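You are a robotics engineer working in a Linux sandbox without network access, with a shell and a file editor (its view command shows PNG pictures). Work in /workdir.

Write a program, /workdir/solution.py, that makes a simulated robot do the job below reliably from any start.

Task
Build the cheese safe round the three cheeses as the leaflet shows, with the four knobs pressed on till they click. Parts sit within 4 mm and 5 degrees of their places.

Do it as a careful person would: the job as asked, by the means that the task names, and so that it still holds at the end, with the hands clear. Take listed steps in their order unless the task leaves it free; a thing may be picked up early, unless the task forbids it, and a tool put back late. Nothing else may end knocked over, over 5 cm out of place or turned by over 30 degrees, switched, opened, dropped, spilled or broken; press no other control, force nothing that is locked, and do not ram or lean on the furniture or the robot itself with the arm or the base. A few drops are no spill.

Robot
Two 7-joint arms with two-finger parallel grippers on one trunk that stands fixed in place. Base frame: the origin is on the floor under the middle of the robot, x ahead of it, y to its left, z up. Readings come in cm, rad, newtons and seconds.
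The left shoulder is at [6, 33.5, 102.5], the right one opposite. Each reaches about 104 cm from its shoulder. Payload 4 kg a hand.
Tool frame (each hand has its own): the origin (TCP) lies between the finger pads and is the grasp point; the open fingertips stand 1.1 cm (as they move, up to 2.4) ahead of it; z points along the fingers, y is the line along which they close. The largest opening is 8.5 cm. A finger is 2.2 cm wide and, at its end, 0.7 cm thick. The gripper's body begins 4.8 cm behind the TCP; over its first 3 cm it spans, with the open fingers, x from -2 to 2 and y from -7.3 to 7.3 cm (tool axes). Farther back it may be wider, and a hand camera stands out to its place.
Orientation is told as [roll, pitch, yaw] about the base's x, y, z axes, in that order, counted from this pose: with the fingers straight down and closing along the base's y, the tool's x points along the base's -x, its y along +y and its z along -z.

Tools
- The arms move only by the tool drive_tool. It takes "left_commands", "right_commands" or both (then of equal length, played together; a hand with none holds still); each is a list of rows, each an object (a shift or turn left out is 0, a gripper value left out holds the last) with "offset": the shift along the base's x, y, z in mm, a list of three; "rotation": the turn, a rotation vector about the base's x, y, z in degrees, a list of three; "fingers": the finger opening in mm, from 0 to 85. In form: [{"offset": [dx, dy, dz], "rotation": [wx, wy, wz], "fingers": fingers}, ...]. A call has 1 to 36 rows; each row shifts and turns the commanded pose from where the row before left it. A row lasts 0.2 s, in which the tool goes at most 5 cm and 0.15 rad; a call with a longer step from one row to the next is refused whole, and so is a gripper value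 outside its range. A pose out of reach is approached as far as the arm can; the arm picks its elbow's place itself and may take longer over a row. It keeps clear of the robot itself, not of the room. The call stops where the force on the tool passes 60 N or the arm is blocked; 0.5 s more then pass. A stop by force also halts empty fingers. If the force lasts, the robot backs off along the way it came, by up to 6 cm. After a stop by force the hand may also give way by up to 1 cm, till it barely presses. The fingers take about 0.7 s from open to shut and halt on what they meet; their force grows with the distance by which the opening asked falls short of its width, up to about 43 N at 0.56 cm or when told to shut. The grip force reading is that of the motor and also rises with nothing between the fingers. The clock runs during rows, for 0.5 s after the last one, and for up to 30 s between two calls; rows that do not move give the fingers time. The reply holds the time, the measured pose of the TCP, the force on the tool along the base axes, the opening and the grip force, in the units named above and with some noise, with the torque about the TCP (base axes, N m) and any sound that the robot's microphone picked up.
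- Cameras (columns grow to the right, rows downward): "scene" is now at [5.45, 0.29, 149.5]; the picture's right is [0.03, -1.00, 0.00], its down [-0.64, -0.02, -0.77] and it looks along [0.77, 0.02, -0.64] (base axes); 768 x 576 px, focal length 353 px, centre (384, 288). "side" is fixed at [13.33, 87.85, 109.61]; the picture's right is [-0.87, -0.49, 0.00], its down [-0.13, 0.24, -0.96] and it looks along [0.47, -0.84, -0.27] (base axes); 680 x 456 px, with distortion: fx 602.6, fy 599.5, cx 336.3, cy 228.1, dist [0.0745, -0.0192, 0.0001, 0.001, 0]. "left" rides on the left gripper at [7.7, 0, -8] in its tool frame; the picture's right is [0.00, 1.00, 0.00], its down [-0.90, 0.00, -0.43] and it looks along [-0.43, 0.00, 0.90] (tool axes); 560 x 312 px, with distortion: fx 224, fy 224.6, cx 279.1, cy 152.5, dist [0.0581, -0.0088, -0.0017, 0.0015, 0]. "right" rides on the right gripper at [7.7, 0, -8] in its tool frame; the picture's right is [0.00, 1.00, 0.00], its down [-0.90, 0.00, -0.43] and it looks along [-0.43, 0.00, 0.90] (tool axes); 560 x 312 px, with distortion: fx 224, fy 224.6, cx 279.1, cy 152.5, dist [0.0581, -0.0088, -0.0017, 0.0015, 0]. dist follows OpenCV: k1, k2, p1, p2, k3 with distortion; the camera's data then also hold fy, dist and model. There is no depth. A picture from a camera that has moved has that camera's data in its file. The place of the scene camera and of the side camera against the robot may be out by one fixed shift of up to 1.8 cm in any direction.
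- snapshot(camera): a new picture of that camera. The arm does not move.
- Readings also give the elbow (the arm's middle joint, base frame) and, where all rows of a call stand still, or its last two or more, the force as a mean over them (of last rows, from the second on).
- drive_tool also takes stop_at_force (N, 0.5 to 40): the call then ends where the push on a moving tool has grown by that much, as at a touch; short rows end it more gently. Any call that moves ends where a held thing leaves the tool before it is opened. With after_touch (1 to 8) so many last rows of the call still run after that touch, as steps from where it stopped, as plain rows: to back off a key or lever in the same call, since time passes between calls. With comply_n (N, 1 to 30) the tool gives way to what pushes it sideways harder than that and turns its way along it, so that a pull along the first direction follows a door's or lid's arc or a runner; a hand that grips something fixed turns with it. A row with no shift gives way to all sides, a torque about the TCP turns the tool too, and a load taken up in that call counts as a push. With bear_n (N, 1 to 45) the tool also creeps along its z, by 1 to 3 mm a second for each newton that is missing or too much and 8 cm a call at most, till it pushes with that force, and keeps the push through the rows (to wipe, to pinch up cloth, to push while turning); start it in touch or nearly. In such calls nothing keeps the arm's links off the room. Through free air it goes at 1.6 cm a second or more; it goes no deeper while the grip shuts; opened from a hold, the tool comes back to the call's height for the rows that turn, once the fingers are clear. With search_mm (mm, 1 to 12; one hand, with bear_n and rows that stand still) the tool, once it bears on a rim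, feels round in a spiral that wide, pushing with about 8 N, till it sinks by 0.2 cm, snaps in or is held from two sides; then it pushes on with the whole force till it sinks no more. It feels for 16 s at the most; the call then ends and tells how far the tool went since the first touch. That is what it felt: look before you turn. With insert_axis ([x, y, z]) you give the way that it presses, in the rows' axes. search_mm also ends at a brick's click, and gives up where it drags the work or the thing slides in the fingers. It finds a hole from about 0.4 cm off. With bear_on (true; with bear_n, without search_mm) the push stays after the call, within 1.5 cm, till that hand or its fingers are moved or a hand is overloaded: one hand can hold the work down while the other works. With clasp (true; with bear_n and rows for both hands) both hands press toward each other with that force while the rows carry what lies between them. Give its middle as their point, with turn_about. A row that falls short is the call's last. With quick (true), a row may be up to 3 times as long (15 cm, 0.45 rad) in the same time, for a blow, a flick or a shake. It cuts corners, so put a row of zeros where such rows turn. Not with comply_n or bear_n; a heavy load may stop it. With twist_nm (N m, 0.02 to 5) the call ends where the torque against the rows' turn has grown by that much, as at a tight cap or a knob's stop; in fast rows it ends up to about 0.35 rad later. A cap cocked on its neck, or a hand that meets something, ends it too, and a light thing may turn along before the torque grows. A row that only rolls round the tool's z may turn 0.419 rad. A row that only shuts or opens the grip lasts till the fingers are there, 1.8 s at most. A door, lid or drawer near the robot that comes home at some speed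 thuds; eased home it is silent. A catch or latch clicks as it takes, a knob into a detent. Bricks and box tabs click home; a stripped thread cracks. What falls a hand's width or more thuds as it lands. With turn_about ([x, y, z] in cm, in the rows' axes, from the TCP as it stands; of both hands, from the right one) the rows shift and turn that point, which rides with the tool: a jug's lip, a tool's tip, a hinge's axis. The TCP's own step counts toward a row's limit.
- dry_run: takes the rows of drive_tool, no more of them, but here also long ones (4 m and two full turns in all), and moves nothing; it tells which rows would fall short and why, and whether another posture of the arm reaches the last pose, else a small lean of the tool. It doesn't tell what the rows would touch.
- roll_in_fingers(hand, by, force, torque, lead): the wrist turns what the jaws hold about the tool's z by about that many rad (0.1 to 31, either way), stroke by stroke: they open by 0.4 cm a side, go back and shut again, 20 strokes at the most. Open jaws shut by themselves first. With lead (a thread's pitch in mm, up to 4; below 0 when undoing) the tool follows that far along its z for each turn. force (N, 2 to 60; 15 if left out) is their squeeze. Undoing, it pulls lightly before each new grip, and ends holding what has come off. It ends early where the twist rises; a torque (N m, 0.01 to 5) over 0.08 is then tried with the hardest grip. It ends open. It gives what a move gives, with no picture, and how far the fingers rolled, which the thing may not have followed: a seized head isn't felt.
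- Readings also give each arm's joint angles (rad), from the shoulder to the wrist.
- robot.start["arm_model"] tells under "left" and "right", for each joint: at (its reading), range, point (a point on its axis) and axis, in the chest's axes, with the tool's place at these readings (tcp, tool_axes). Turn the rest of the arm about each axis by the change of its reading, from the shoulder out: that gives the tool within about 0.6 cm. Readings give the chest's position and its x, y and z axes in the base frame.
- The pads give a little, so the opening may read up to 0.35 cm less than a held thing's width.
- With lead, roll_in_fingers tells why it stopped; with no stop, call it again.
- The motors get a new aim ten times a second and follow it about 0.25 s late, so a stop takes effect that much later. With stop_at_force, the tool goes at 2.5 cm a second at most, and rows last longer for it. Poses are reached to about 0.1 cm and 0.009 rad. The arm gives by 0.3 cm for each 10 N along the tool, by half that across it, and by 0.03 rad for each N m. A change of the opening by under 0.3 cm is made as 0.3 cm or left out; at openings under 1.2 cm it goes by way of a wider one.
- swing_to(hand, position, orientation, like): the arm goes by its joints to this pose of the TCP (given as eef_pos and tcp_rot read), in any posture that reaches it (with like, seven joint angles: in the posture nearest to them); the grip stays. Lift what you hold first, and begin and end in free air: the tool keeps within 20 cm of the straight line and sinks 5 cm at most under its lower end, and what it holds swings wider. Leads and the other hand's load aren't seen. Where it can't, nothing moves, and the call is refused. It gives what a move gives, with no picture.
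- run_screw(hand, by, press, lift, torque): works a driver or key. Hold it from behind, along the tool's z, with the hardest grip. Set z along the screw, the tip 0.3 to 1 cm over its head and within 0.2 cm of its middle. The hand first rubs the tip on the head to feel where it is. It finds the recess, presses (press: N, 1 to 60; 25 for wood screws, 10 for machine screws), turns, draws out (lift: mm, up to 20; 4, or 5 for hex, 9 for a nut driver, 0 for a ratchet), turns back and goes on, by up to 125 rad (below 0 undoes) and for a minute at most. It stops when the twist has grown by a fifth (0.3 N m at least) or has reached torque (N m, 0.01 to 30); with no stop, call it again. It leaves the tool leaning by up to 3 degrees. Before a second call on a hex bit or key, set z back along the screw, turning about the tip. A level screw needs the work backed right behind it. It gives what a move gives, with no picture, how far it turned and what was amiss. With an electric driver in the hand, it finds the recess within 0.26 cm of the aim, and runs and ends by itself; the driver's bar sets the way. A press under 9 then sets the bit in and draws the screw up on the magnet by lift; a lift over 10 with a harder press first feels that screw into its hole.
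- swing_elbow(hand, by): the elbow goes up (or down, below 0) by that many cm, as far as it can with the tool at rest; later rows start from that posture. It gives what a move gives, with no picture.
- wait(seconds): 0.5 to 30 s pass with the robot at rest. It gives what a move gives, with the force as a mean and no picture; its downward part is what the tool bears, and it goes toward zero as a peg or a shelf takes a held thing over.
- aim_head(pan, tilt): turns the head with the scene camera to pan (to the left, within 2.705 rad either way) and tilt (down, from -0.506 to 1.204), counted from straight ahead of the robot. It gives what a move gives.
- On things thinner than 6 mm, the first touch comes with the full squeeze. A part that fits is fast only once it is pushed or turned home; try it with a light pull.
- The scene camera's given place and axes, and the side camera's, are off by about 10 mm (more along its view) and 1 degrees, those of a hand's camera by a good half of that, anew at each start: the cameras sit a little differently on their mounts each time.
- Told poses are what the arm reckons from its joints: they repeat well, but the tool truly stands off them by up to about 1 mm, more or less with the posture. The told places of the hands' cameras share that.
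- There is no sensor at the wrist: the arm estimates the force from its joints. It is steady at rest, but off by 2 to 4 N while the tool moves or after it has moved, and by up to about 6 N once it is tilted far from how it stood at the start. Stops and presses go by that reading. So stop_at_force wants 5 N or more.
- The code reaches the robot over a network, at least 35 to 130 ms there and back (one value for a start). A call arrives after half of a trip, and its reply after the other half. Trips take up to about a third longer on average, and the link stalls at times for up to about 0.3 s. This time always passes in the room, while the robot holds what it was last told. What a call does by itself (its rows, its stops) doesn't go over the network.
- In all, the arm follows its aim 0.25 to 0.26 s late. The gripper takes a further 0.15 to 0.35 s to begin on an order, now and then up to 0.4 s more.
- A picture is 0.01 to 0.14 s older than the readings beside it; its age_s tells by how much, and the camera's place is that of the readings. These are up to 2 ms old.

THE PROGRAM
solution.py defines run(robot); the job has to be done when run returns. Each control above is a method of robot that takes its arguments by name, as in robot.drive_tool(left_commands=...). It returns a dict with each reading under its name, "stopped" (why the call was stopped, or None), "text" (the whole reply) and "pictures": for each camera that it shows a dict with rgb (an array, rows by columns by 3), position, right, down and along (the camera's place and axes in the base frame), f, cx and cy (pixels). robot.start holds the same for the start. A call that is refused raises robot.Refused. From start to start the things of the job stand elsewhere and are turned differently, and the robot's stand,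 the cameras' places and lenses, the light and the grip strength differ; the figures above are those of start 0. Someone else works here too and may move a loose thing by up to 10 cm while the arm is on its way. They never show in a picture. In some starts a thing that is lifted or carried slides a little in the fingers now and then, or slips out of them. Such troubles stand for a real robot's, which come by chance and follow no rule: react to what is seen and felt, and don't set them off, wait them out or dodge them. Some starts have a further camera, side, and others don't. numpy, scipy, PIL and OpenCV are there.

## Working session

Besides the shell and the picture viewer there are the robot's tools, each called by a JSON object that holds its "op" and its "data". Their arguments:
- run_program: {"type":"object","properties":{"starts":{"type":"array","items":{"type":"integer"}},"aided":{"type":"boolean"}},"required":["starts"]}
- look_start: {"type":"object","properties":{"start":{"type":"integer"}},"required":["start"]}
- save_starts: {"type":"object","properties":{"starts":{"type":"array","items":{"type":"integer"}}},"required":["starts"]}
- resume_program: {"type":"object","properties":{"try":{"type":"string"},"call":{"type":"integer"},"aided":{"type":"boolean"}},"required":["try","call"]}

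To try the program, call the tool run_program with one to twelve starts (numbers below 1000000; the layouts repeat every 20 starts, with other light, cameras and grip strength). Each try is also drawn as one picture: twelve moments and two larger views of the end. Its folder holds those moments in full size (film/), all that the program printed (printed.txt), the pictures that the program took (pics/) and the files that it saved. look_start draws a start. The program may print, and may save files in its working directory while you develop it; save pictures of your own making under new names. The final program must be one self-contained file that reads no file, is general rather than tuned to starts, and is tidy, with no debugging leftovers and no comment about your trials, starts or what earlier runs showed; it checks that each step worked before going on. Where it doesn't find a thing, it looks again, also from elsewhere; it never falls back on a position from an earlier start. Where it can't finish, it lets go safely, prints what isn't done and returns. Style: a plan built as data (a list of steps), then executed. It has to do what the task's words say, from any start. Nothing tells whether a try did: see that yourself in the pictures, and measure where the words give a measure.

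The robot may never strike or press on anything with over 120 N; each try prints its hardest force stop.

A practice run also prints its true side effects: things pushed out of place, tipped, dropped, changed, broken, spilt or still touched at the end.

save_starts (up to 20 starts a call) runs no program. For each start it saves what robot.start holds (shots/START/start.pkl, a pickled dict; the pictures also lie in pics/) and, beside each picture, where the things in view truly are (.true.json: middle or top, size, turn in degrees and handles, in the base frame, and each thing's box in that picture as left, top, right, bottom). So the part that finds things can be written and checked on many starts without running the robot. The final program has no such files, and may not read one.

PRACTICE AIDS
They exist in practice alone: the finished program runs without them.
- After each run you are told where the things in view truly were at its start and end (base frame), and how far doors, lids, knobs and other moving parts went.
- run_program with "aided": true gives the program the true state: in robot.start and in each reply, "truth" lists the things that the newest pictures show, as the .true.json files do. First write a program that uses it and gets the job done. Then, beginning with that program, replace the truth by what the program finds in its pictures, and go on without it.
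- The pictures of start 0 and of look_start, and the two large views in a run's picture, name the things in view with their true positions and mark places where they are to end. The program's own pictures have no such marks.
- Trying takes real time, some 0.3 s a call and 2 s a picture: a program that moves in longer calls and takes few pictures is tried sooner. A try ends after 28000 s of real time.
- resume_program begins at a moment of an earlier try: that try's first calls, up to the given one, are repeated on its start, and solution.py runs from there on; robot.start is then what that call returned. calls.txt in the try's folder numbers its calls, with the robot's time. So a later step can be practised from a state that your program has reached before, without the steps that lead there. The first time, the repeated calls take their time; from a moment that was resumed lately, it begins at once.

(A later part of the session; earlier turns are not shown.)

```bash
cd /workdir && sed -n 1,380p dev/src/f_job.py
```

```text
# ---------------------------------------------------------------- keeping track of things

CLEAR = TABLE + 17.5        # nothing of the job stands higher
SEEN = 0.42                 # the least support that counts as a sighting of a part
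SAFE_SEEN = 0.55            # and of the safe, which many straight edges resemble


def aligned(pose, like, period):
    """Of the poses that look the same, the one turned most nearly like another."""
    off = yaw_of(pose) - yaw_of(like)
    return pose @ turn(z=(wrap(off, period) if period else 0) - off)


def shows_hole(view, place):
    """Whether a knob that stands about there has a dark hole in its top."""
    pose = fit([view], UPTURNED_KNOB.shape, place, UPTURNED_KNOB.doubt).pose
    top = at_height(np.r_[[(0, 0)], circle(0.8, count=8)], KNOB.shape.height)
    middle, *rim = sample(view.tones, view.project(apply(pose, top))[None])[0, :, 2]
    return middle < np.median(rim) - 0.55


def attitude_of(views, place):
    """Which way up a knob is, and its sighting. It may roll a little from one view to the next."""
    disc = np.concatenate([circle(radius, count=int(30 * radius)) for radius in np.arange(0.1, 2, 0.2)])
    points = apply(place, at_height(disc, 1))
    brass = np.mean([view.likeness("brass", points[None])[0] for view in views], 0)
    place = shift(*np.average(points, 0, brass ** 4 + 1e-6)[:2], place[2, 3])
    upturned = np.mean([shows_hole(view, place) for view in views]) > 0.5
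    options = [(kind, [fit([view], kind.shape, place @ attitude, kind.doubt * (1, 1, 0, 1, 1, 0.5)) for view in views])
               for kind in ([UPTURNED_KNOB] if upturned else [KNOB, LYING_KNOB]) for attitude in kind.attitudes()]
    kind, sightings = max(options, key=lambda option: sum(seen.support for seen in option[1]))
    return kind, best_fit(views, kind.shape, [best(sightings).pose], kind.doubt * (1, 1, 2, 1, 1, 1))


@dataclass(eq=False)
class Part:
    kind: Kind
    pose: np.ndarray        # in the base frame while it is loose, in the floor's once it is built in
    ground: float = TRAY    # the height of what it stands on while it is loose
    barred: tuple = ()      # headings at which the fingers met something beside it
    unsure: bool = False    # whether it may be lying otherwise than its kind says


class Workplace:
    """The arms, and what their cameras have shown of the safe and the parts."""

    def __init__(self, robot):
        self.link = Link(robot)
        self.arms = {side: Arm(self.link, side) for side in ("left", "right")}
        self.floor = self.rack = None
        self.loose = []
        self.built = {}         # by the name of the seat
        self.knob_fell = False
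        self.rounds = 0         # of looking, so that each is from other sides than the last

    def bodies(self, without=()):
        """The (shape, pose) pairs of all known parts but the floor."""
        return ([(p.kind.shape, p.pose) for p in self.loose if p not in without] +
                [(p.kind.shape, self.floor @ p.pose) for p in self.built.values() if p not in without])

    def missing(self, kind):
        return kind.count - sum(p.kind.name == kind.name for p in [*self.loose, *self.built.values()])

    def is_free(self, tool, opening, margin, without=()):
        """Whether the hand can be there without meeting a part, the rack or the table."""
        points = apply(tool, hand_points(opening))
        obstacles = self.bodies(without) + [(RACK, self.rack)] * (self.rack is not None and RACK not in without)
        return points[:, 2].min() > TABLE + 0.1 and not any(
            shape.holds(apply(inverse(pose), points[points[:, 2] < pose[2, 3] + shape.height + 1]), margin)
            for shape, pose in obstacles if apart(pose, tool) < 30)

    def use(self, side):
        """Sends the other arm home, out of the way."""
        for arm in self.arms.values():
            if arm.side != side and apart(arm.pose, arm.home) > 2:
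                arm.travel(arm.home, CLEAR + 5)
        return self.arms.get(side)

    # ---- in one view

    def see_part(self, view, part):
        """A close search for a part, round where it is thought to be."""
        guess = at_level(part.kind.handle(part.pose), part.ground)
        attitudes = [turn(z=yaw_of(guess))] if part.kind.fallen else None
        found = detect(view, part.kind, guess[:3, 3], 1.8, 1, [guess], attitudes)
        return [Sighting(aligned(seen.pose, guess, part.kind.period), seen.support)
                for seen in found if seen.support > SEEN]

    def recognise(self, view, kind, centre, radius):
        """Sightings of parts of a kind near the centre, other than the known ones."""
        view = view.among(self.bodies())
        return [seen for rough in detect(view, kind, (*centre[:2], TRAY), radius, kind.count) if rough.support > 0.3
                for seen in self.see_part(view, Part(kind, rough.pose))]

    def see_safe(self, view, radius=0.0):
        """Brings the floor's pose up to date from a view, and returns the sighting if there is one."""
        frame = [p for p in self.built.values() if p.kind in (POST, ROOF)]
        shape = Assembly([(FLOOR.shape, np.eye(4))] + [(p.kind.shape, p.pose) for p in frame])
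        view = view.among(self.bodies(frame))
        starts = [self.floor]
        for height in (0, -1.3, 1.3) if view.rough else (0,) if radius else ():
            starts += search(view, shape, self.floor[:3, 3] + (0, 0, height), radius,
                             FLOOR.attitudes(yaw_of(self.floor)), 5)
        seen = best_fit([view], shape, starts, [0.4, 0.4, 0.8 if view.rough else 0.03, 0, 0, 1.5])
        if seen.support > (SEEN if view.rough else SAFE_SEEN):
            self.floor = at_level(seen.pose, TABLE)
            return seen
        return None

    def note_rack(self):
        """The rack lies under the row of posts, with the panes behind it."""
        posts = np.array([p.pose[:2, 3] for p in self.loose if p.kind is POST])
        panes = np.array([p.pose[:2, 3] for p in self.loose if p.kind is PANEL])
        across = np.linalg.svd(posts - posts.mean(0))[2][1]
        back = across * np.sign(across @ (panes.mean(0) - posts.mean(0)))
        self.rack = shift(*posts.mean(0), TRAY) @ turn(z=np.degrees(np.arctan2(back[1], back[0])))

    def see_rack(self, view):
        """Brings the pose of the rack, which may slide with its tray, up to date from a view."""
        starts = [self.rack] + search(view, RACK, self.rack[:3, 3], 2.5, [turn(z=yaw_of(self.rack))], 3)
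        seen = best_fit([view], RACK, starts, [0.4, 0.4, 0, 0, 0, 1.5])
        if seen.support > SAFE_SEEN:
            self.rack = seen.pose

    def hints(self, kinds):
        """Where the head's camera sees parts of these kinds, the likeliest first."""
        view = View(self.link.picture("scene"))
        found = [seen for kind in kinds
                 for seen in detect(view, kind, (60, 0, TABLE if kind is FLOOR else TRAY), 60, kind.count + 1)]
        return [seen.pose for seen in sorted(found, key=lambda s: -s.support) if seen.support > 0.3]

    def room_in_front(self):
        """How far the head's camera sees bare table in front of the floor."""
        self.use(None)
        view = View(self.link.picture("scene"))
        found = detect(view, FLOOR, self.floor[:3, 3], 5)
        if not found:
            raise Trouble("the head's camera does not show the floor")
        ways = np.arange(1.5, 25, 0.5)
        strips = np.dstack(np.meshgrid(-9.5 - ways, np.linspace(-10, 10, 11), 0, indexing="ij"))
        tones = sample(view.tones, view.project(apply(aligned(found[0].pose, self.floor, FLOOR.period), strips)))
        warmth, light = tones[..., :2].sum(2), tones[..., 2] - np.median(tones[:4, :, 2])
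        other = (warmth < 0.12) | (light < -0.6) | (warmth < np.median(warmth[:4]) - 0.14) & (light < -0.15)
        return min(ways[other.any(1)], default=ways[-1])

    # ---- from several sides

    def views_of(self, arm, point, distance, lowest=CLEAR + 2, lean=10):
        """Views of a point from above, from several sides in turn."""
        self.rounds += 1
        for heading in np.array([-75, 0, 70]) + 15 * np.sin(2.0 * self.rounds):
            pose = arm.looking_at(point, heading * arm.outward, lean, distance)
            pose = at_level(pose, max(pose[2, 3], lowest if self.is_free(pose, WIDE, 2) else CLEAR + 2))
            if arm.slack(pose) >= 0:
                arm.travel(pose, CLEAR + 3)
                yield arm.view()

    def lookouts(self, arm, places):
        """Views of the places from high up, then of the rest of the table."""
        sweep = [shift(x, arm.outward * y, TABLE) for y in (5, 35) for x in (42, 62)]
        visited = []
        for place in list(places) + sweep:
            if all(apart(place, other) > 12 for other in visited):
                visited.append(place)
                for view in self.views_of(arm, (*place[:2, 3], TRAY + 3), 31):
                    yield view, place

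    def find_floor(self):
        self.use(None)
        for view, place in self.lookouts(self.arms["right"], self.hints([FLOOR]) if self.floor is None else [self.floor]):
            known, self.floor = self.floor, shift(*place[:3, 3]) if self.floor is None else self.floor
            if self.see_safe(view, 20):
                return
            self.floor = known
        raise Trouble("the floor was not found")

    def calibrate_camera(self, side):
        arm = self.use(side)
        views, poses = [], []
        for heading, lean in ((-100, 0), (-50, 20), (0, 0), (10, 30), (60, -10), (110, 10)):
            middle = apply(self.floor, (0, 0, FLOOR_HEIGHT))
            arm.travel(arm.looking_at(middle, -heading * arm.outward, lean, 23), CLEAR + 1)
            view = arm.view()
            seen = self.see_safe(view, 12)
            if not seen:
                continue
            if apart(shift(*middle), self.floor) > 3:
                views, poses = [], []
            views.append(view)
            poses.append(fit([view], FLOOR.shape, seen.pose, [1, 1, 1, 1, 1, 2]).pose)
        if len(views) < 4:
            raise Trouble("the floor was not seen from enough sides")
        mount, floor, unexplained = calibrate(views, FLOOR.shape, poses)
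        if unexplained > 0.15:
            raise Trouble("the views of the floor disagree")
        arm.mount, self.floor = mount, at_level(floor, TABLE)

    def agreement(self, views, kind, pose):
        """How well the two best views bear out a sighting; 0 unless both do."""
        guess = at_level(kind.handle(pose), TRAY)
        again = [judge(view.among(self.bodies()), kind, guess) for view in views]
        supports = sorted(seen.support for seen in again if apart(kind.handle(seen.pose), guess) < 0.9)[-2:]
        return sum(supports) if len(supports) == 2 and supports[0] > SEEN else 0

    def take_stock(self, side, places=()):
        """Finds all loose parts of one hand's afresh."""
        self.use(None)
        self.loose = [p for p in self.loose if p.kind.hand != side]
        kinds = [kind for kind in PARTS if kind.hand == side and self.missing(kind)]
        hints = [pose for pose in self.hints(kinds) if apart(pose, self.floor) > 14]
        near = [pose[:3, 3] for pose in hints if apart(pose, hints[0]) < 28]
        middle = [shift(*(np.min(near, 0) + np.max(near, 0)) / 2)] if near else []
        views, poses = [], {kind.name: [] for kind in kinds}
        for view, place in self.lookouts(self.arms[side], [*places, *middle, *hints]):
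            views.append(view)
            for kind in filter(self.missing, kinds):
                poses[kind.name] += [seen.pose for seen in self.recognise(view, kind, place[:3, 3], 24)]
                ranked = [Sighting(pose, self.agreement(views[-3:], kind, pose)) for pose in poses[kind.name]]
                for seen in sorted(ranked, key=lambda s: -s.support):
                    if seen.support and self.missing(kind) and not overlaps(kind.shape, seen.pose, self.bodies()):
                        self.loose.append(Part(kind, seen.pose, unsure=kind is KNOB and self.knob_fell))
            if not any(self.missing(kind) for kind in kinds):
                return
        raise Trouble("not found: " + ", ".join(kind.name for kind in kinds if self.missing(kind)))

    def survey(self, knob):
        """Finds out from close by which way up a knob has come to rest. One that isn't there is forgotten."""
        arm, place = self.use(KNOB.hand), shift(*knob.pose[:2, 3], knob.ground)
        arm.fingers(WIDE)
        views = [view.among(self.bodies([knob])) for view in self.views_of(arm, apply(place, (0, 0, 1)), 17, TRAY, -15)]
        self.loose.remove(knob)
        kind, seen = attitude_of(views, place)
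        if seen.support > SEEN:
            self.loose.append(Part(kind, seen.pose, knob.ground))


# ---------------------------------------------------------------- building

TIP_UP = 72     # a fallen knob that is turned so far settles on its next face


@dataclass
class Grasp:
    name: str               # of the seat that the part is taken for
    part: Part
    grip: np.ndarray        # the tool in the part's frame
    seat: np.ndarray        # where the part is to go, in the floor's frame
    purpose: str = "seat"   # or for a knob, which then goes to a free place first: "tip up" or "move"
    pitch: float = 0.0      # how far the hand leans off a thin part's plane to reach it
    cost: float = 0.0
    in_hand: np.ndarray = None  # the part in the tool's frame, once it is held
    as_taken: np.ndarray = None

    @property
    def kind(self):
        return self.part.kind

    @property
    def tool(self):
        """The tool as it takes the part, which it draws upright."""
        return self.kind.handle(self.part.pose) @ turn(y=self.pitch) @ shift(z=-self.kind.hold) @ self.grip

    def seen_in(self, views):
        """The held part's pose in the tool's frame, as the views show it; it may have slid or swung."""
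        kind, turns = self.kind, self.kind.period > 0
        pads = shift(z=pad_reach(kind.width) - kind.bite)
        down = -views[-1].fingers[0][1][2, :3]
        drops = (0,) if kind.soft else np.arange(0, kind.reach_over - 0.3, 0.35)
        slid = [shift(*drop * down) @ shift(way) @ self.as_taken for drop in drops for way in (0, 0.4, -0.4, 0.8, -0.8)]
        swung = [pads @ turn(y=angle) @ inverse(pads) @ self.in_hand for angle in kind.swings]
        spread = [0.2, 0.04, 0 if kind.soft else 0.12, 0.3, 1.0 * turns, 0.3 * turns]
        views = [view.from_hand() for view in views]
        still, *others = [fit(views, kind.shape, pose, spread, pads) for pose in [self.in_hand] + slid + swung]
        seen = best(others) if best(others).support > still.support + 0.05 else still
        return seen.pose if seen.support > 0.3 else self.in_hand

    def has_moved_to(self, in_hand):
        return np.linalg.norm((in_hand - self.in_hand)[:3, 3]) > 0.35


class Job(Workplace):
    def __init__(self, robot):
        super().__init__(robot)
        self.held = None        # a grasp
        self.vacant = {}        # by name of a kind: where the first part of it was taken from
        self.clicks_before = 0  # as the newest part came to the safe

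    def get_ready(self):
        for arm in sorted(self.arms.values(), key=lambda arm: -arm.outward * arm.pose[1, 3]):
            arm.swing_home()
            arm.fingers(WIDE)
        self.link.call("aim_head", pan=0.0, tilt=0.95)

    # ---- bringing the floor within reach

    def is_handy(self, floor, most_lean):
        """Whether the arms reach every seat on a floor that stands there."""
        def reaches(kind, seat, grip):
            low, arm = floor @ seat @ grip, self.arms[kind.hand]
            return min(arm.slack(low), arm.slack(at_level(low, CLEAR - 1.5 + grip[2, 3]))) >= 1

        return all(any(reaches(kind, seat, kind.grip(heading, lean))
                       for lean in LEANS if lean <= most_lean for heading in kind.headings)
                   for kind, seat in SEATS.values())

    def draw_floor_near(self):
        """Slides the bare floor toward the robot as long as the arms can't work over it and there is room."""
        for _ in range(4):
            if self.built or self.is_handy(self.floor, 20):
                return
            ways = np.arange(0, self.room_in_front() - 2, 0.5)
            if len(ways) < 3:
                return
            self.pull_floor(next((way for way in ways if self.is_handy(self.floor @ shift(-way), 15)), ways[-1]))

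    def pull_floor(self, way):
        """Pulls with two fingertips behind the floor, if it is still there, and looks where it has got to."""
        arm, start = self.arms["right"], self.floor
        tips = [start @ hand_pose((11.3, 0, 1.3), 0, lean) @ shift(z=-pad_reach(WIDE)) for lean in range(15, 50, 5)]
        behind = next((pose for pose in tips if arm.slack(shift(z=4) @ pose) > 0), tips[-1])
        arm.fingers(WIDE)
        arm.travel(shift(z=4) @ behind, CLEAR)
        if not arm.feel([behind], 12, 0.5):
            arm.feel([start @ shift(-way - 0.9) @ inverse(start) @ behind], 25, 0.5)
        arm.go(start @ shift(0.6, 0, 4) @ inverse(start) @ arm.pose)
        self.floor = start @ shift(-way)
        arm.travel(arm.looking_at(self.floor[:3, 3], 0, 10, 28), CLEAR)
        if not self.see_safe(arm.view(), 12):
            self.find_floor()

    # ---- taking a part

    def carry_height(self, grip):
        """The least height of the tool at which a part clears all others."""
        tallest = max([TABLE + 15] + [pose[2, 3] + shape.height for shape, pose in self.bodies()])
        return tallest + 0.8 + grip[2, 3]

    def reach(self, grasp, leaving):
        """The arm's slack on the way down to where a grasp leaves its part."""
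        arm = self.arms[grasp.kind.hand]
        return min(arm.slack(leaving), arm.slack(at_level(leaving, max(leaving[2, 3], self.carry_height(grasp.grip)))))

    def workable(self, ideas):
        """Of some grasps, those that the arm reaches at both ends without meeting anything, the best first.

        Only to move a knob may the fingers come to rest on the rack.
        """
        options = []
        for grasp in ideas:
            part, kind, arm = grasp.part, grasp.kind, self.arms[grasp.kind.hand]
            taking, leaving = grasp.tool, self.floor @ grasp.seat @ grasp.grip
            slack = min(arm.slack(taking), arm.slack(shift(z=max(kind.stands, 3)) @ taking), self.reach(grasp, leaving))
            if slack >= 0:
                cost = (grasp.cost + 2 * max(0, 2 - slack) + abs(heading_of(leaving) - heading_of(taking)) / 400
                        + 10 * max(0, arm.sticks_out(taking), arm.sticks_out(leaving))
                        + 6 * sum(np.cos(np.radians(heading_of(taking) - np.array(part.barred))) ** 2))
                options += [(cost, grasp, 0.4, []), (cost + 25, grasp, 0.15, [])]
                options += [(cost + 50, grasp, 0.15, [RACK])] * (grasp.purpose == "move")
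        for cost, grasp, margin, ignored in sorted(options, key=lambda option: option[0]):
            part, kind = grasp.part, grasp.kind
            if (self.is_free(grasp.tool, kind.width + kind.play, margin, [part, *ignored])
                    and self.is_free(self.floor @ grasp.seat @ grasp.grip, kind.width + 0.8, margin, [part])):
                yield replace(grasp, cost=cost)

    def free_spot(self, knob):
        """A place on the tray, in the floor's frame, where there is room round a knob."""
        room = lambda place: min([6] + [apart(place, other.pose) for other in self.loose if other is not knob])
        spot = max((self.rack @ shift(-5.5, y) for y in (0, 5, -5, 7.5, -7.5)), key=room)
        return inverse(self.floor) @ shift(*spot[:3, 3]) @ turn(z=yaw_of(knob.pose))

    def seatings(self, part, name):
        kind = part.kind
        return [Grasp(name, part, kind.grip(heading, lean), SEATS[name][1] @ turn(z=way), "seat", pitch,
                      lean / 5 + abs(pitch))
                for heading, lean, pitch, way in itertools.product(kind.headings, kind.leans, kind.pitches, kind.ways)]

    def tippings(self, knob, name):
        """The grasps that tip a fallen knob onto its next face."""
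        kind, spot = knob.kind, self.free_spot(knob)
```

```bash
cd /workdir && sed -n 380,701p dev/src/f_job.py; cat dev/src/g_plan.py
```

```text
        kind, spot = knob.kind, self.free_spot(knob)
        tipped = shift(z=1.35) @ turn(y=-TIP_UP) @ shift(z=-kind.hold)
        return [Grasp(name, knob, kind.grip(heading, lean), spot @ turn(z=way) @ tipped, "tip up", cost=abs(lean) / 5)
                for heading, lean, way in itertools.product(kind.headings, kind.leans, kind.ways)]

    def cost_of_tipping(self, knob, name, place):
        """What it would take to tip a knob up if it lay in another place."""
        later, moved = copy.copy(self), Part(knob.kind, self.floor @ place)
        later.loose = [moved if part is knob else part for part in self.loose]
        return next((grasp.cost for grasp in later.workable(later.tippings(moved, name))), 99)

    def moves(self, knob, name):
        """The grasps that move a knob to where it is easier to get at. A lying one is best taken by its ends."""
        kind, lying, ideas = knob.kind, knob.kind is LYING_KNOB, []
        for way in kind.ways:
            place = self.free_spot(knob) @ turn(z=way)
            cost = 50 + (self.cost_of_tipping(knob, name, place) if lying else 0)
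            for heading in every(15):
                askew = 10 * abs(np.cos(np.radians(heading))) * (1 + abs(np.sin(np.radians(heading))))
                ideas.append(Grasp(name, knob, kind.grip(heading, 0), place, "move", cost=cost + askew * lying))
        return ideas

    def best_grasp(self, part, name):
        grasp = next(self.workable((self.tippings if part.kind.fallen else self.seatings)(part, name)), None)
        if part.kind.name == KNOB.name and (part.barred or not grasp or grasp.cost > 50):
            return next(self.workable(self.moves(part, name)), grasp)
        return grasp

    def choose(self, name):
        options = [self.best_grasp(part, name) for part in self.loose if part.kind.name == SEATS[name][0].name]
        if not any(options):
            raise Trouble(f"there is no way to take the {name} to its place")
        return min(filter(None, options), key=lambda grasp: grasp.cost + apart(grasp.part.pose, self.floor) / 100)

    def approach(self, name):
        """Goes over a part and looks, till it is where the grasp expects it."""
        sought = SEATS[name][0]
        arm = self.use(sought.hand)
        for _ in range(6):
            if self.missing(sought):
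                self.take_stock(sought.hand, [self.vacant[sought.name]] if sought.name in self.vacant else [])
            for knob in [part for part in self.loose if part.unsure]:
                self.survey(knob)
            if self.missing(sought):
                continue
            grasp = self.choose(name)
            part, kind, expected = grasp.part, grasp.kind, grasp.tool
            arm.fingers(kind.width + kind.play)
            arm.travel(arm.within_reach(shift(z=kind.reach_over + 4.5) @ expected), CLEAR + 2)
            view = arm.view().among(self.bodies([part]))
            found = self.see_part(view, part)
            if not found:
                self.loose.remove(part)
                self.vacant.setdefault(sought.name, part.pose)
                continue
            part.pose, rack = found[0].pose, self.rack
            if sought is KNOB:
                self.see_rack(view)
            moved = max(apart(expected, grasp.tool), 2 * apart(rack, self.rack))
            if moved < 1 and abs(wrap(heading_of(expected) - heading_of(grasp.tool))) < 10:
                return grasp, view
        raise Trouble(f"the {sought.name} is not where it was seen")

    def straddle(self, grasp, earlier):
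        """Lowers the open fingers round the part, and centres them on what a last look shows.

        A knob that is only to be moved is taken by its top if the fingers come to rest on something beside it.
        """
        part, kind, arm, tool = grasp.part, grasp.kind, self.arms[grasp.kind.hand], grasp.tool
        over = shift(z=kind.reach_over + 0.6) @ tool
        arm.go(over)
        arm.settle(over, (0, 0, 2), 0.08)
        spread = kind.doubt * (0.6, 0.6, 2.5, 1, 1, 0.6)
        short = arm.sink(tool, 0.4, 12)
        if short > 0.3:
            part.barred += (heading_of(tool),)
            if grasp.purpose != "move" or short > kind.reach_over - 0.4:
                raise Trouble(f"the fingers met something on their way to the {kind.name}")
            clear = shift(z=short + 0.2)
            grasp.grip, tool, spread[2] = clear @ grasp.grip, clear @ tool, 0
            arm.go(tool)
        view = arm.view().among(self.bodies([part]))
        seen = best_fit([earlier, view], kind.shape, [part.pose], spread, kind.handle(part.pose))
        if min(seen.support, fit([view], kind.shape, seen.pose, spread / 3).support + 0.1) < SEEN:
            raise Trouble(f"the {kind.name} is not between the fingers")
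        part.pose = seen.pose
        if np.linalg.norm((grasp.tool - tool)[:3, 3]) > 0.8:
            raise Trouble(f"the {kind.name} is not midway between the fingers")
        arm.settle(grasp.tool, (0, 0, 2), 0.06)

    def pick(self, name):
        grasp, view = self.approach(name)
        kind, arm = grasp.kind, self.arms[grasp.kind.hand]
        self.straddle(grasp, view)
        give = 0.9 if grasp.purpose == "move" else 0.35
        if not (arm.take_softly(kind.width, kind.soft) if kind.soft else arm.take(kind.width, give)):
            arm.fingers(kind.width + kind.play)
            raise Trouble(f"the fingers missed the {kind.name}")
        self.loose.remove(grasp.part)
        self.held = grasp
        self.vacant.setdefault(kind.name, grasp.part.pose)
        off = apply(inverse(arm.pose), grasp.tool[:3, 3]) * (1, 0, 1)
        grasp.in_hand = grasp.as_taken = shift(*off) @ inverse(grasp.grip)
        arm.go(shift(z=max(kind.stands, 1)) @ arm.pose, 0.8)

    def fetch(self, name):
        """Ends with a part in the hand that can go on the seat as it is held."""
        kind = SEATS[name][0]
        for _ in range(12):
            grasp = self.held
            if grasp is None:
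                self.draw_floor_near()
                if kind is ROOF:
                    self.measure_for(self.choose(name))
                self.pick(name)
            elif grasp.purpose != "seat":
                self.put_down(grasp, self.floor @ grasp.seat, unsure=True)
            elif self.reach(grasp, self.floor @ grasp.seat @ inverse(grasp.in_hand)) < -1:
                self.put_down(grasp, grasp.part.pose)
            else:
                return grasp
        raise Trouble(f"no {kind.name} could be taken up the right way")

    def measure_for(self, grasp):
        """Looks at the safe from where the hand will be, before it holds a part that hides the safe."""
        arm = self.use(grasp.kind.hand)
        arm.fingers(WIDE)
        for _ in range(3):
            before = self.floor
            arm.travel(arm.within_reach(shift(z=5) @ before @ grasp.seat @ grasp.grip), CLEAR + 3)
            if self.see_safe(arm.view(), 12) and apart(before, self.floor) < 1:
                return
        raise Trouble("the safe is not where it was seen")

    # ---- seating it

    def look_past(self, grasp):
        """A view past the held part, which is measured in it.

        A slide is believed only if it shows against a second background too. Then the hand has moved for that.
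        """
        arm = self.arms[grasp.kind.hand]
        views = [arm.view()]
        in_hand = grasp.seen_in(views)
        if grasp.has_moved_to(in_hand):
            height = max(arm.pose[2, 3], self.carry_height(inverse(in_hand)))
            aside = shift(*-3 * unit(arm.pose[:3, 0] * (1, 1, 0))) @ at_level(arm.pose, height)
            arm.travel(arm.within_reach(aside), height)
            views.append(arm.view())
            in_hand = grasp.seen_in(views)
        grasp.in_hand = in_hand
        return views[-1].among([(grasp.kind.shape, arm.pose @ in_hand)])

    def carry(self, grasp, goal):
        """Up with room to spare, as the part may slide down in the fingers, across and down."""
        self.arms[grasp.kind.hand].travel(goal, self.carry_height(inverse(grasp.in_hand)) + 2.2)

    def line_up(self, grasp):
        """Carries the part to the safe, and measures both in one picture."""
        kind, arm = grasp.kind, self.arms[grasp.kind.hand]
        toward, sideways, up = kind.glance
        sure = apart(arm.pose @ grasp.in_hand, self.floor @ grasp.seat) < 1
        for radius in (0, 0, 3, 14, 14, 14):
            entry = shift(z=kind.entry) @ self.floor @ grasp.seat @ inverse(grasp.in_hand)
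            if self.reach(grasp, entry) < -1:
                raise Trouble(f"the seat of the {grasp.name} is out of reach")
            stands = [shift(*apply(turn(z=heading_of(entry)), (toward, side * sideways, up))) @ entry for side in (1, -1)]
            stand = min(stands, key=lambda pose: apart(pose, shift(*arm.shoulder)))
            height = self.carry_height(inverse(grasp.in_hand))
            low = stand[2, 3] < height - 2
            stand = arm.within_reach(stand if sure and low else at_level(stand, max(height, stand[2, 3])))
            self.carry(grasp, stand)
            before, view = self.floor, self.look_past(grasp)
            steady = self.see_safe(view, radius) and apart(before, self.floor) < 0.8
            if kind is ROOF and apart(before, self.floor) < 0.5:
                self.floor = before
            if steady and (sure or not low) and arm.pose[2, 3] < stand[2, 3] + 2:
                return
            sure = steady
        raise Trouble("the safe is not where it was seen")

    def lower(self, grasp, seated):
        """Lowers the held part till it is seated, and tells whether it got there."""
        kind, arm = grasp.kind, self.arms[grasp.kind.hand]
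        over = shift(z=kind.entry + (0.9 if kind.swings else 0.5)) @ seated
        arm.go(at_level(over, max(arm.pose[2, 3], over[2, 3])))
        arm.go(over, 1.5)
        arm.settle(over, grasp.in_hand[:3, 3])
        entered = not kind.entry or arm.sink(shift(z=kind.entry - (2 if kind.swings else 0.7)) @ seated, 0.1) < 0.4
        if entered and kind.swings:
            entered = abs(rotation_vector(grasp.seen_in([arm.view()]) @ inverse(grasp.in_hand))[1]) < 5
        if entered and arm.sink(shift(z=-0.1) @ seated, 0.3 if kind.swings else 0.15) < 0.4 + kind.entry / 5:
            return True
        arm.go(at_level(arm.pose, over[2, 3] + (2 if kind.swings else 0.5)), 1)
        return False

    def put_in(self, grasp):
        """Tries the seat, and a little to each side. What needs no holder is taken anew after that."""
        misses = [(0, 0), (0, 0), *circle(0.12, count=4)] if grasp.kind is not ROOF else [(0, 0)]
        for miss in misses:
            self.line_up(grasp)
            if self.lower(grasp, shift(*miss) @ self.floor @ grasp.seat @ inverse(grasp.in_hand)):
                return
        if not grasp.kind.stands and grasp.part.ground == TRAY:
            self.put_down(grasp, grasp.part.pose, unsure=grasp.kind is KNOB)
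        raise Trouble(f"the {grasp.kind.name} would not go in")

    def put_down(self, grasp, place, unsure=False):
        """Leaves the held part loose on its tray, in its holder if it has one."""
        arm, tool = self.arms[grasp.kind.hand], place @ inverse(grasp.in_hand)
        over = shift(z=grasp.kind.stands + 1.5) @ tool
        self.carry(grasp, over)
        for miss in [(0, 0), *circle(0.12, count=4)]:
            arm.settle(shift(*miss) @ over, grasp.in_hand[:3, 3])
            if arm.sink(shift(*miss, -0.05) @ tool, 0.15) < 1:
                break
            arm.go(over, 1)
        else:
            arm.sink(tool, 0.15)
        self.let_go(grasp)
        foot = place if grasp.purpose == "seat" else shift(*apply(place, (0, 0, grasp.kind.hold))[:2], TRAY)
        self.loose.append(Part(grasp.kind, foot, grasp.part.ground, unsure=unsure))

    def let_go(self, grasp):
        kind, arm = grasp.kind, self.arms[grasp.kind.hand]
        self.held = None
        arm.fingers(kind.width + 0.8)
        arm.go(shift(z=kind.reach_over + 1) @ arm.pose, 1.5)

    def inspect(self, name):
        """Makes sure that a built part sits on its seat. If it doesn't, it counts as loose again."""
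        part = self.built[name]
        kind, arm = part.kind, self.use(part.kind.hand)
        top = apply(self.floor @ part.pose, (0, 0, kind.shape.height))
        arm.go(arm.within_reach(at_level(arm.pose, max(arm.pose[2, 3] + 3, CLEAR + 2))))
        arm.fingers(WIDE)
        views = []
        for view in itertools.chain([arm.view()], self.views_of(arm, top, 22)):
            self.see_safe(view, 1) or self.see_safe(view, 14)
            place = self.floor @ part.pose
            views.append(view.among(self.bodies([part]) + [(FLOOR.shape, self.floor)]))
            found = self.see_part(views[-1], Part(kind, place, place[2, 3]))
            if found and kind.sits(place, found[0].pose):
                return
        del self.built[name]
        starts = [seen.pose for seen in found] + [shift(z=z) @ place for z in np.arange(0, kind.entry + 0.5, 0.5)]
        seen = best_fit(views, kind.shape, starts, kind.doubt * (1, 1, 3, 1, 1, 1))
        if seen.support > SEEN:
            self.loose.append(Part(kind, seen.pose, seen.pose[2, 3]))
        self.knob_fell |= kind is KNOB
        raise Trouble(f"the {name} is not on its seat")

    def build_in(self, name):
        """Puts a part on its seat unless it is there already, and checks it."""
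        if name not in self.built:
            grasp = self.fetch(name)
            self.clicks_before = self.link.clicks
            self.put_in(grasp)
            self.built[name] = Part(grasp.kind, grasp.seat)
            self.let_go(grasp)
        self.inspect(name)

    def fasten(self, name):
        self.build_in(name)
        if self.link.clicks == self.clicks_before:
            self.press_home(self.built[name])
            self.inspect(name)

    def press_home(self, knob):
        """Presses a knob with the shut fingertips till it clicks."""
        arm = self.arms[KNOB.hand]
        top = apply(self.floor @ knob.pose, (0, 0, KNOB.shape.height))
        touches = [hand_pose(top, yaw_of(self.floor), lean) @ shift(z=-pad_reach(0)) for lean in LEANS]
        touch = next((pose for pose in touches if arm.slack(shift(z=3) @ pose) > 0.5), touches[-1])
        arm.travel(shift(z=3) @ touch, touch[2, 3] + 3)
        arm.fingers(0)
        arm.go(shift(z=0.6) @ touch, 1.5)
        arm.settle(shift(z=0.6) @ touch, (0, 0, pad_reach(0)), 0.08)
        rest = arm.reading("force")[2]
        for _ in range(25):
            drift = (touch - arm.pose)[:2, 3]
            arm.drive([{"offset": [*(3 * drift), -1.5]}] * 2)
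            too_far = arm.reading("force")[2] - rest > 38 or arm.pose[2, 3] < touch[2, 3] - 0.7
            if self.link.clicks > self.clicks_before or too_far:
                break
        for _ in range(25):
            if arm.pose[2, 3] > touch[2, 3] + 0.3:
                break
            drift = (touch - arm.pose)[:2, 3]
            arm.drive([{"offset": [*(2 * drift), 2.5]}] * 3)
        arm.rise(touch[2, 3] + 3)
        if self.link.clicks == self.clicks_before:
            raise Trouble("the knob did not click")

    # ---- after trouble

    def note_slip(self, grasp, arm):
        """A part that slipped out is first sought on its seat, if it was over that, or else where it came from."""
        self.held = None
        if apart(arm.pose @ grasp.in_hand, self.floor @ grasp.seat) < 1 and grasp.purpose == "seat":
            self.built[grasp.name] = Part(grasp.kind, grasp.seat)
        elif grasp.kind.name == KNOB.name:
            self.knob_fell = True
        else:
            self.loose.append(grasp.part)

    def recover(self):
        """Brings the empty hands up, ready for another go."""
        for arm in self.arms.values():
            if not arm.grip:
                if self.held and self.held.kind.hand == arm.side:
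                    self.note_slip(self.held, arm)
                arm.fingers(min(WIDE, arm.reading("width") + 0.4))
                arm.rise(CLEAR + 3)
                arm.fingers(WIDE)

    def give_up(self):
        """Puts a held part back where it was taken from, and takes the hands clear."""
        self.recover()
        if self.held:
            self.put_down(self.held, self.held.part.pose)
        self.use(None)

# ---------------------------------------------------------------- the plan

ATTEMPTS = 6


@dataclass(frozen=True)
class Step:
    what: str
    action: callable
    arguments: tuple = ()


def seat(kind, x, y, z, yaw=0.0):
    return kind, shift(x, y, z) @ turn(z=yaw)


def each(verb, action, *names):
    return [Step(f"{verb} the {name}", action, (name,)) for name in names]


POST_FOOT = FLOOR_HEIGHT - TENON
ROOF_FOOT = POST_FOOT + POST_TOP
KNOB_FOOT = ROOF_FOOT + ROOF_THICKNESS + 0.1

# Where the leaflet shows each part, in the floor's frame.
SEATS = {"back left post": seat(POST, 7.2, 7.2, POST_FOOT, 0),
         "back right post": seat(POST, 7.2, -7.2, POST_FOOT, -90),
         "front left post": seat(POST, -7.2, 7.2, POST_FOOT, 90),
         "front right post": seat(POST, -7.2, -7.2, POST_FOOT, 180),
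         "camembert": seat(CAMEMBERT, 2.4, 2.8, FLOOR_HEIGHT),
         "blue cheese wedge": seat(WEDGE, 2.4, -3.4, FLOOR_HEIGHT),
         "gouda block": seat(GOUDA, -3.4, 0, FLOOR_HEIGHT, -90),
         "left panel": seat(PANEL, 0, 7.2, FLOOR_HEIGHT, 90),
         "back panel": seat(PANEL, 7.2, 0, FLOOR_HEIGHT),
         "right panel": seat(PANEL, 0, -7.2, FLOOR_HEIGHT, 90),
         "roof": seat(ROOF, 0, 0, ROOF_FOOT),
         "door": seat(DOOR, -7.2, 0, FLOOR_HEIGHT),
         "back left knob": seat(KNOB, 7.8, 7.8, KNOB_FOOT),
         "back right knob": seat(KNOB, 7.8, -7.8, KNOB_FOOT),
         "front left knob": seat(KNOB, -7.8, 7.8, KNOB_FOOT),
         "front right knob": seat(KNOB, -7.8, -7.8, KNOB_FOOT)}

PLAN = [
    Step("move the arms aside", Job.get_ready),
    Step("find the floor", Job.find_floor),
    Step("bring the floor within reach", Job.draw_floor_near),
    Step("calibrate the left camera", Job.calibrate_camera, ("left",)),
    Step("calibrate the right camera", Job.calibrate_camera, ("right",)),
    Step("find the posts, panels, door and knobs", Job.take_stock, ("right",)),
    Step("note where the rack is", Job.note_rack),
    *each("stand", Job.build_in, "back left post", "back right post", "front left post", "front right post"),
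    Step("find the cheeses and the roof", Job.take_stock, ("left",)),
    *each("set down", Job.build_in, "camembert", "blue cheese wedge", "gouda block"),
    *each("check", Job.build_in, "camembert", "blue cheese wedge"),
    *each("slide in", Job.build_in, "left panel", "back panel", "right panel"),
    *each("put on", Job.build_in, "roof"),
    *each("slide in", Job.build_in, "door"),
    *each("press on", Job.fasten, "back left knob", "back right knob", "front left knob", "front right knob"),
    Step("take the hands clear", Job.use, (None,)),
]


def carry_out(job, step):
    """Tries a step till it works. Returns the last trouble if it never does."""
    last = None
    for _ in range(ATTEMPTS):
        try:
            if last:
                job.recover()
            step.action(job, *step.arguments)
            return None
        except Trouble as trouble:
            last = trouble
    return last


def run(robot):
    job = Job(robot)
    for number, step in enumerate(PLAN):
        trouble = carry_out(job, step)
        if trouble:
            carry_out(job, Step("let go safely", Job.give_up))
            print(f"Stopped: {trouble}. Not done: " + "; ".join(s.what for s in PLAN[number:]))
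            return
    print("The cheese safe is built.")
```

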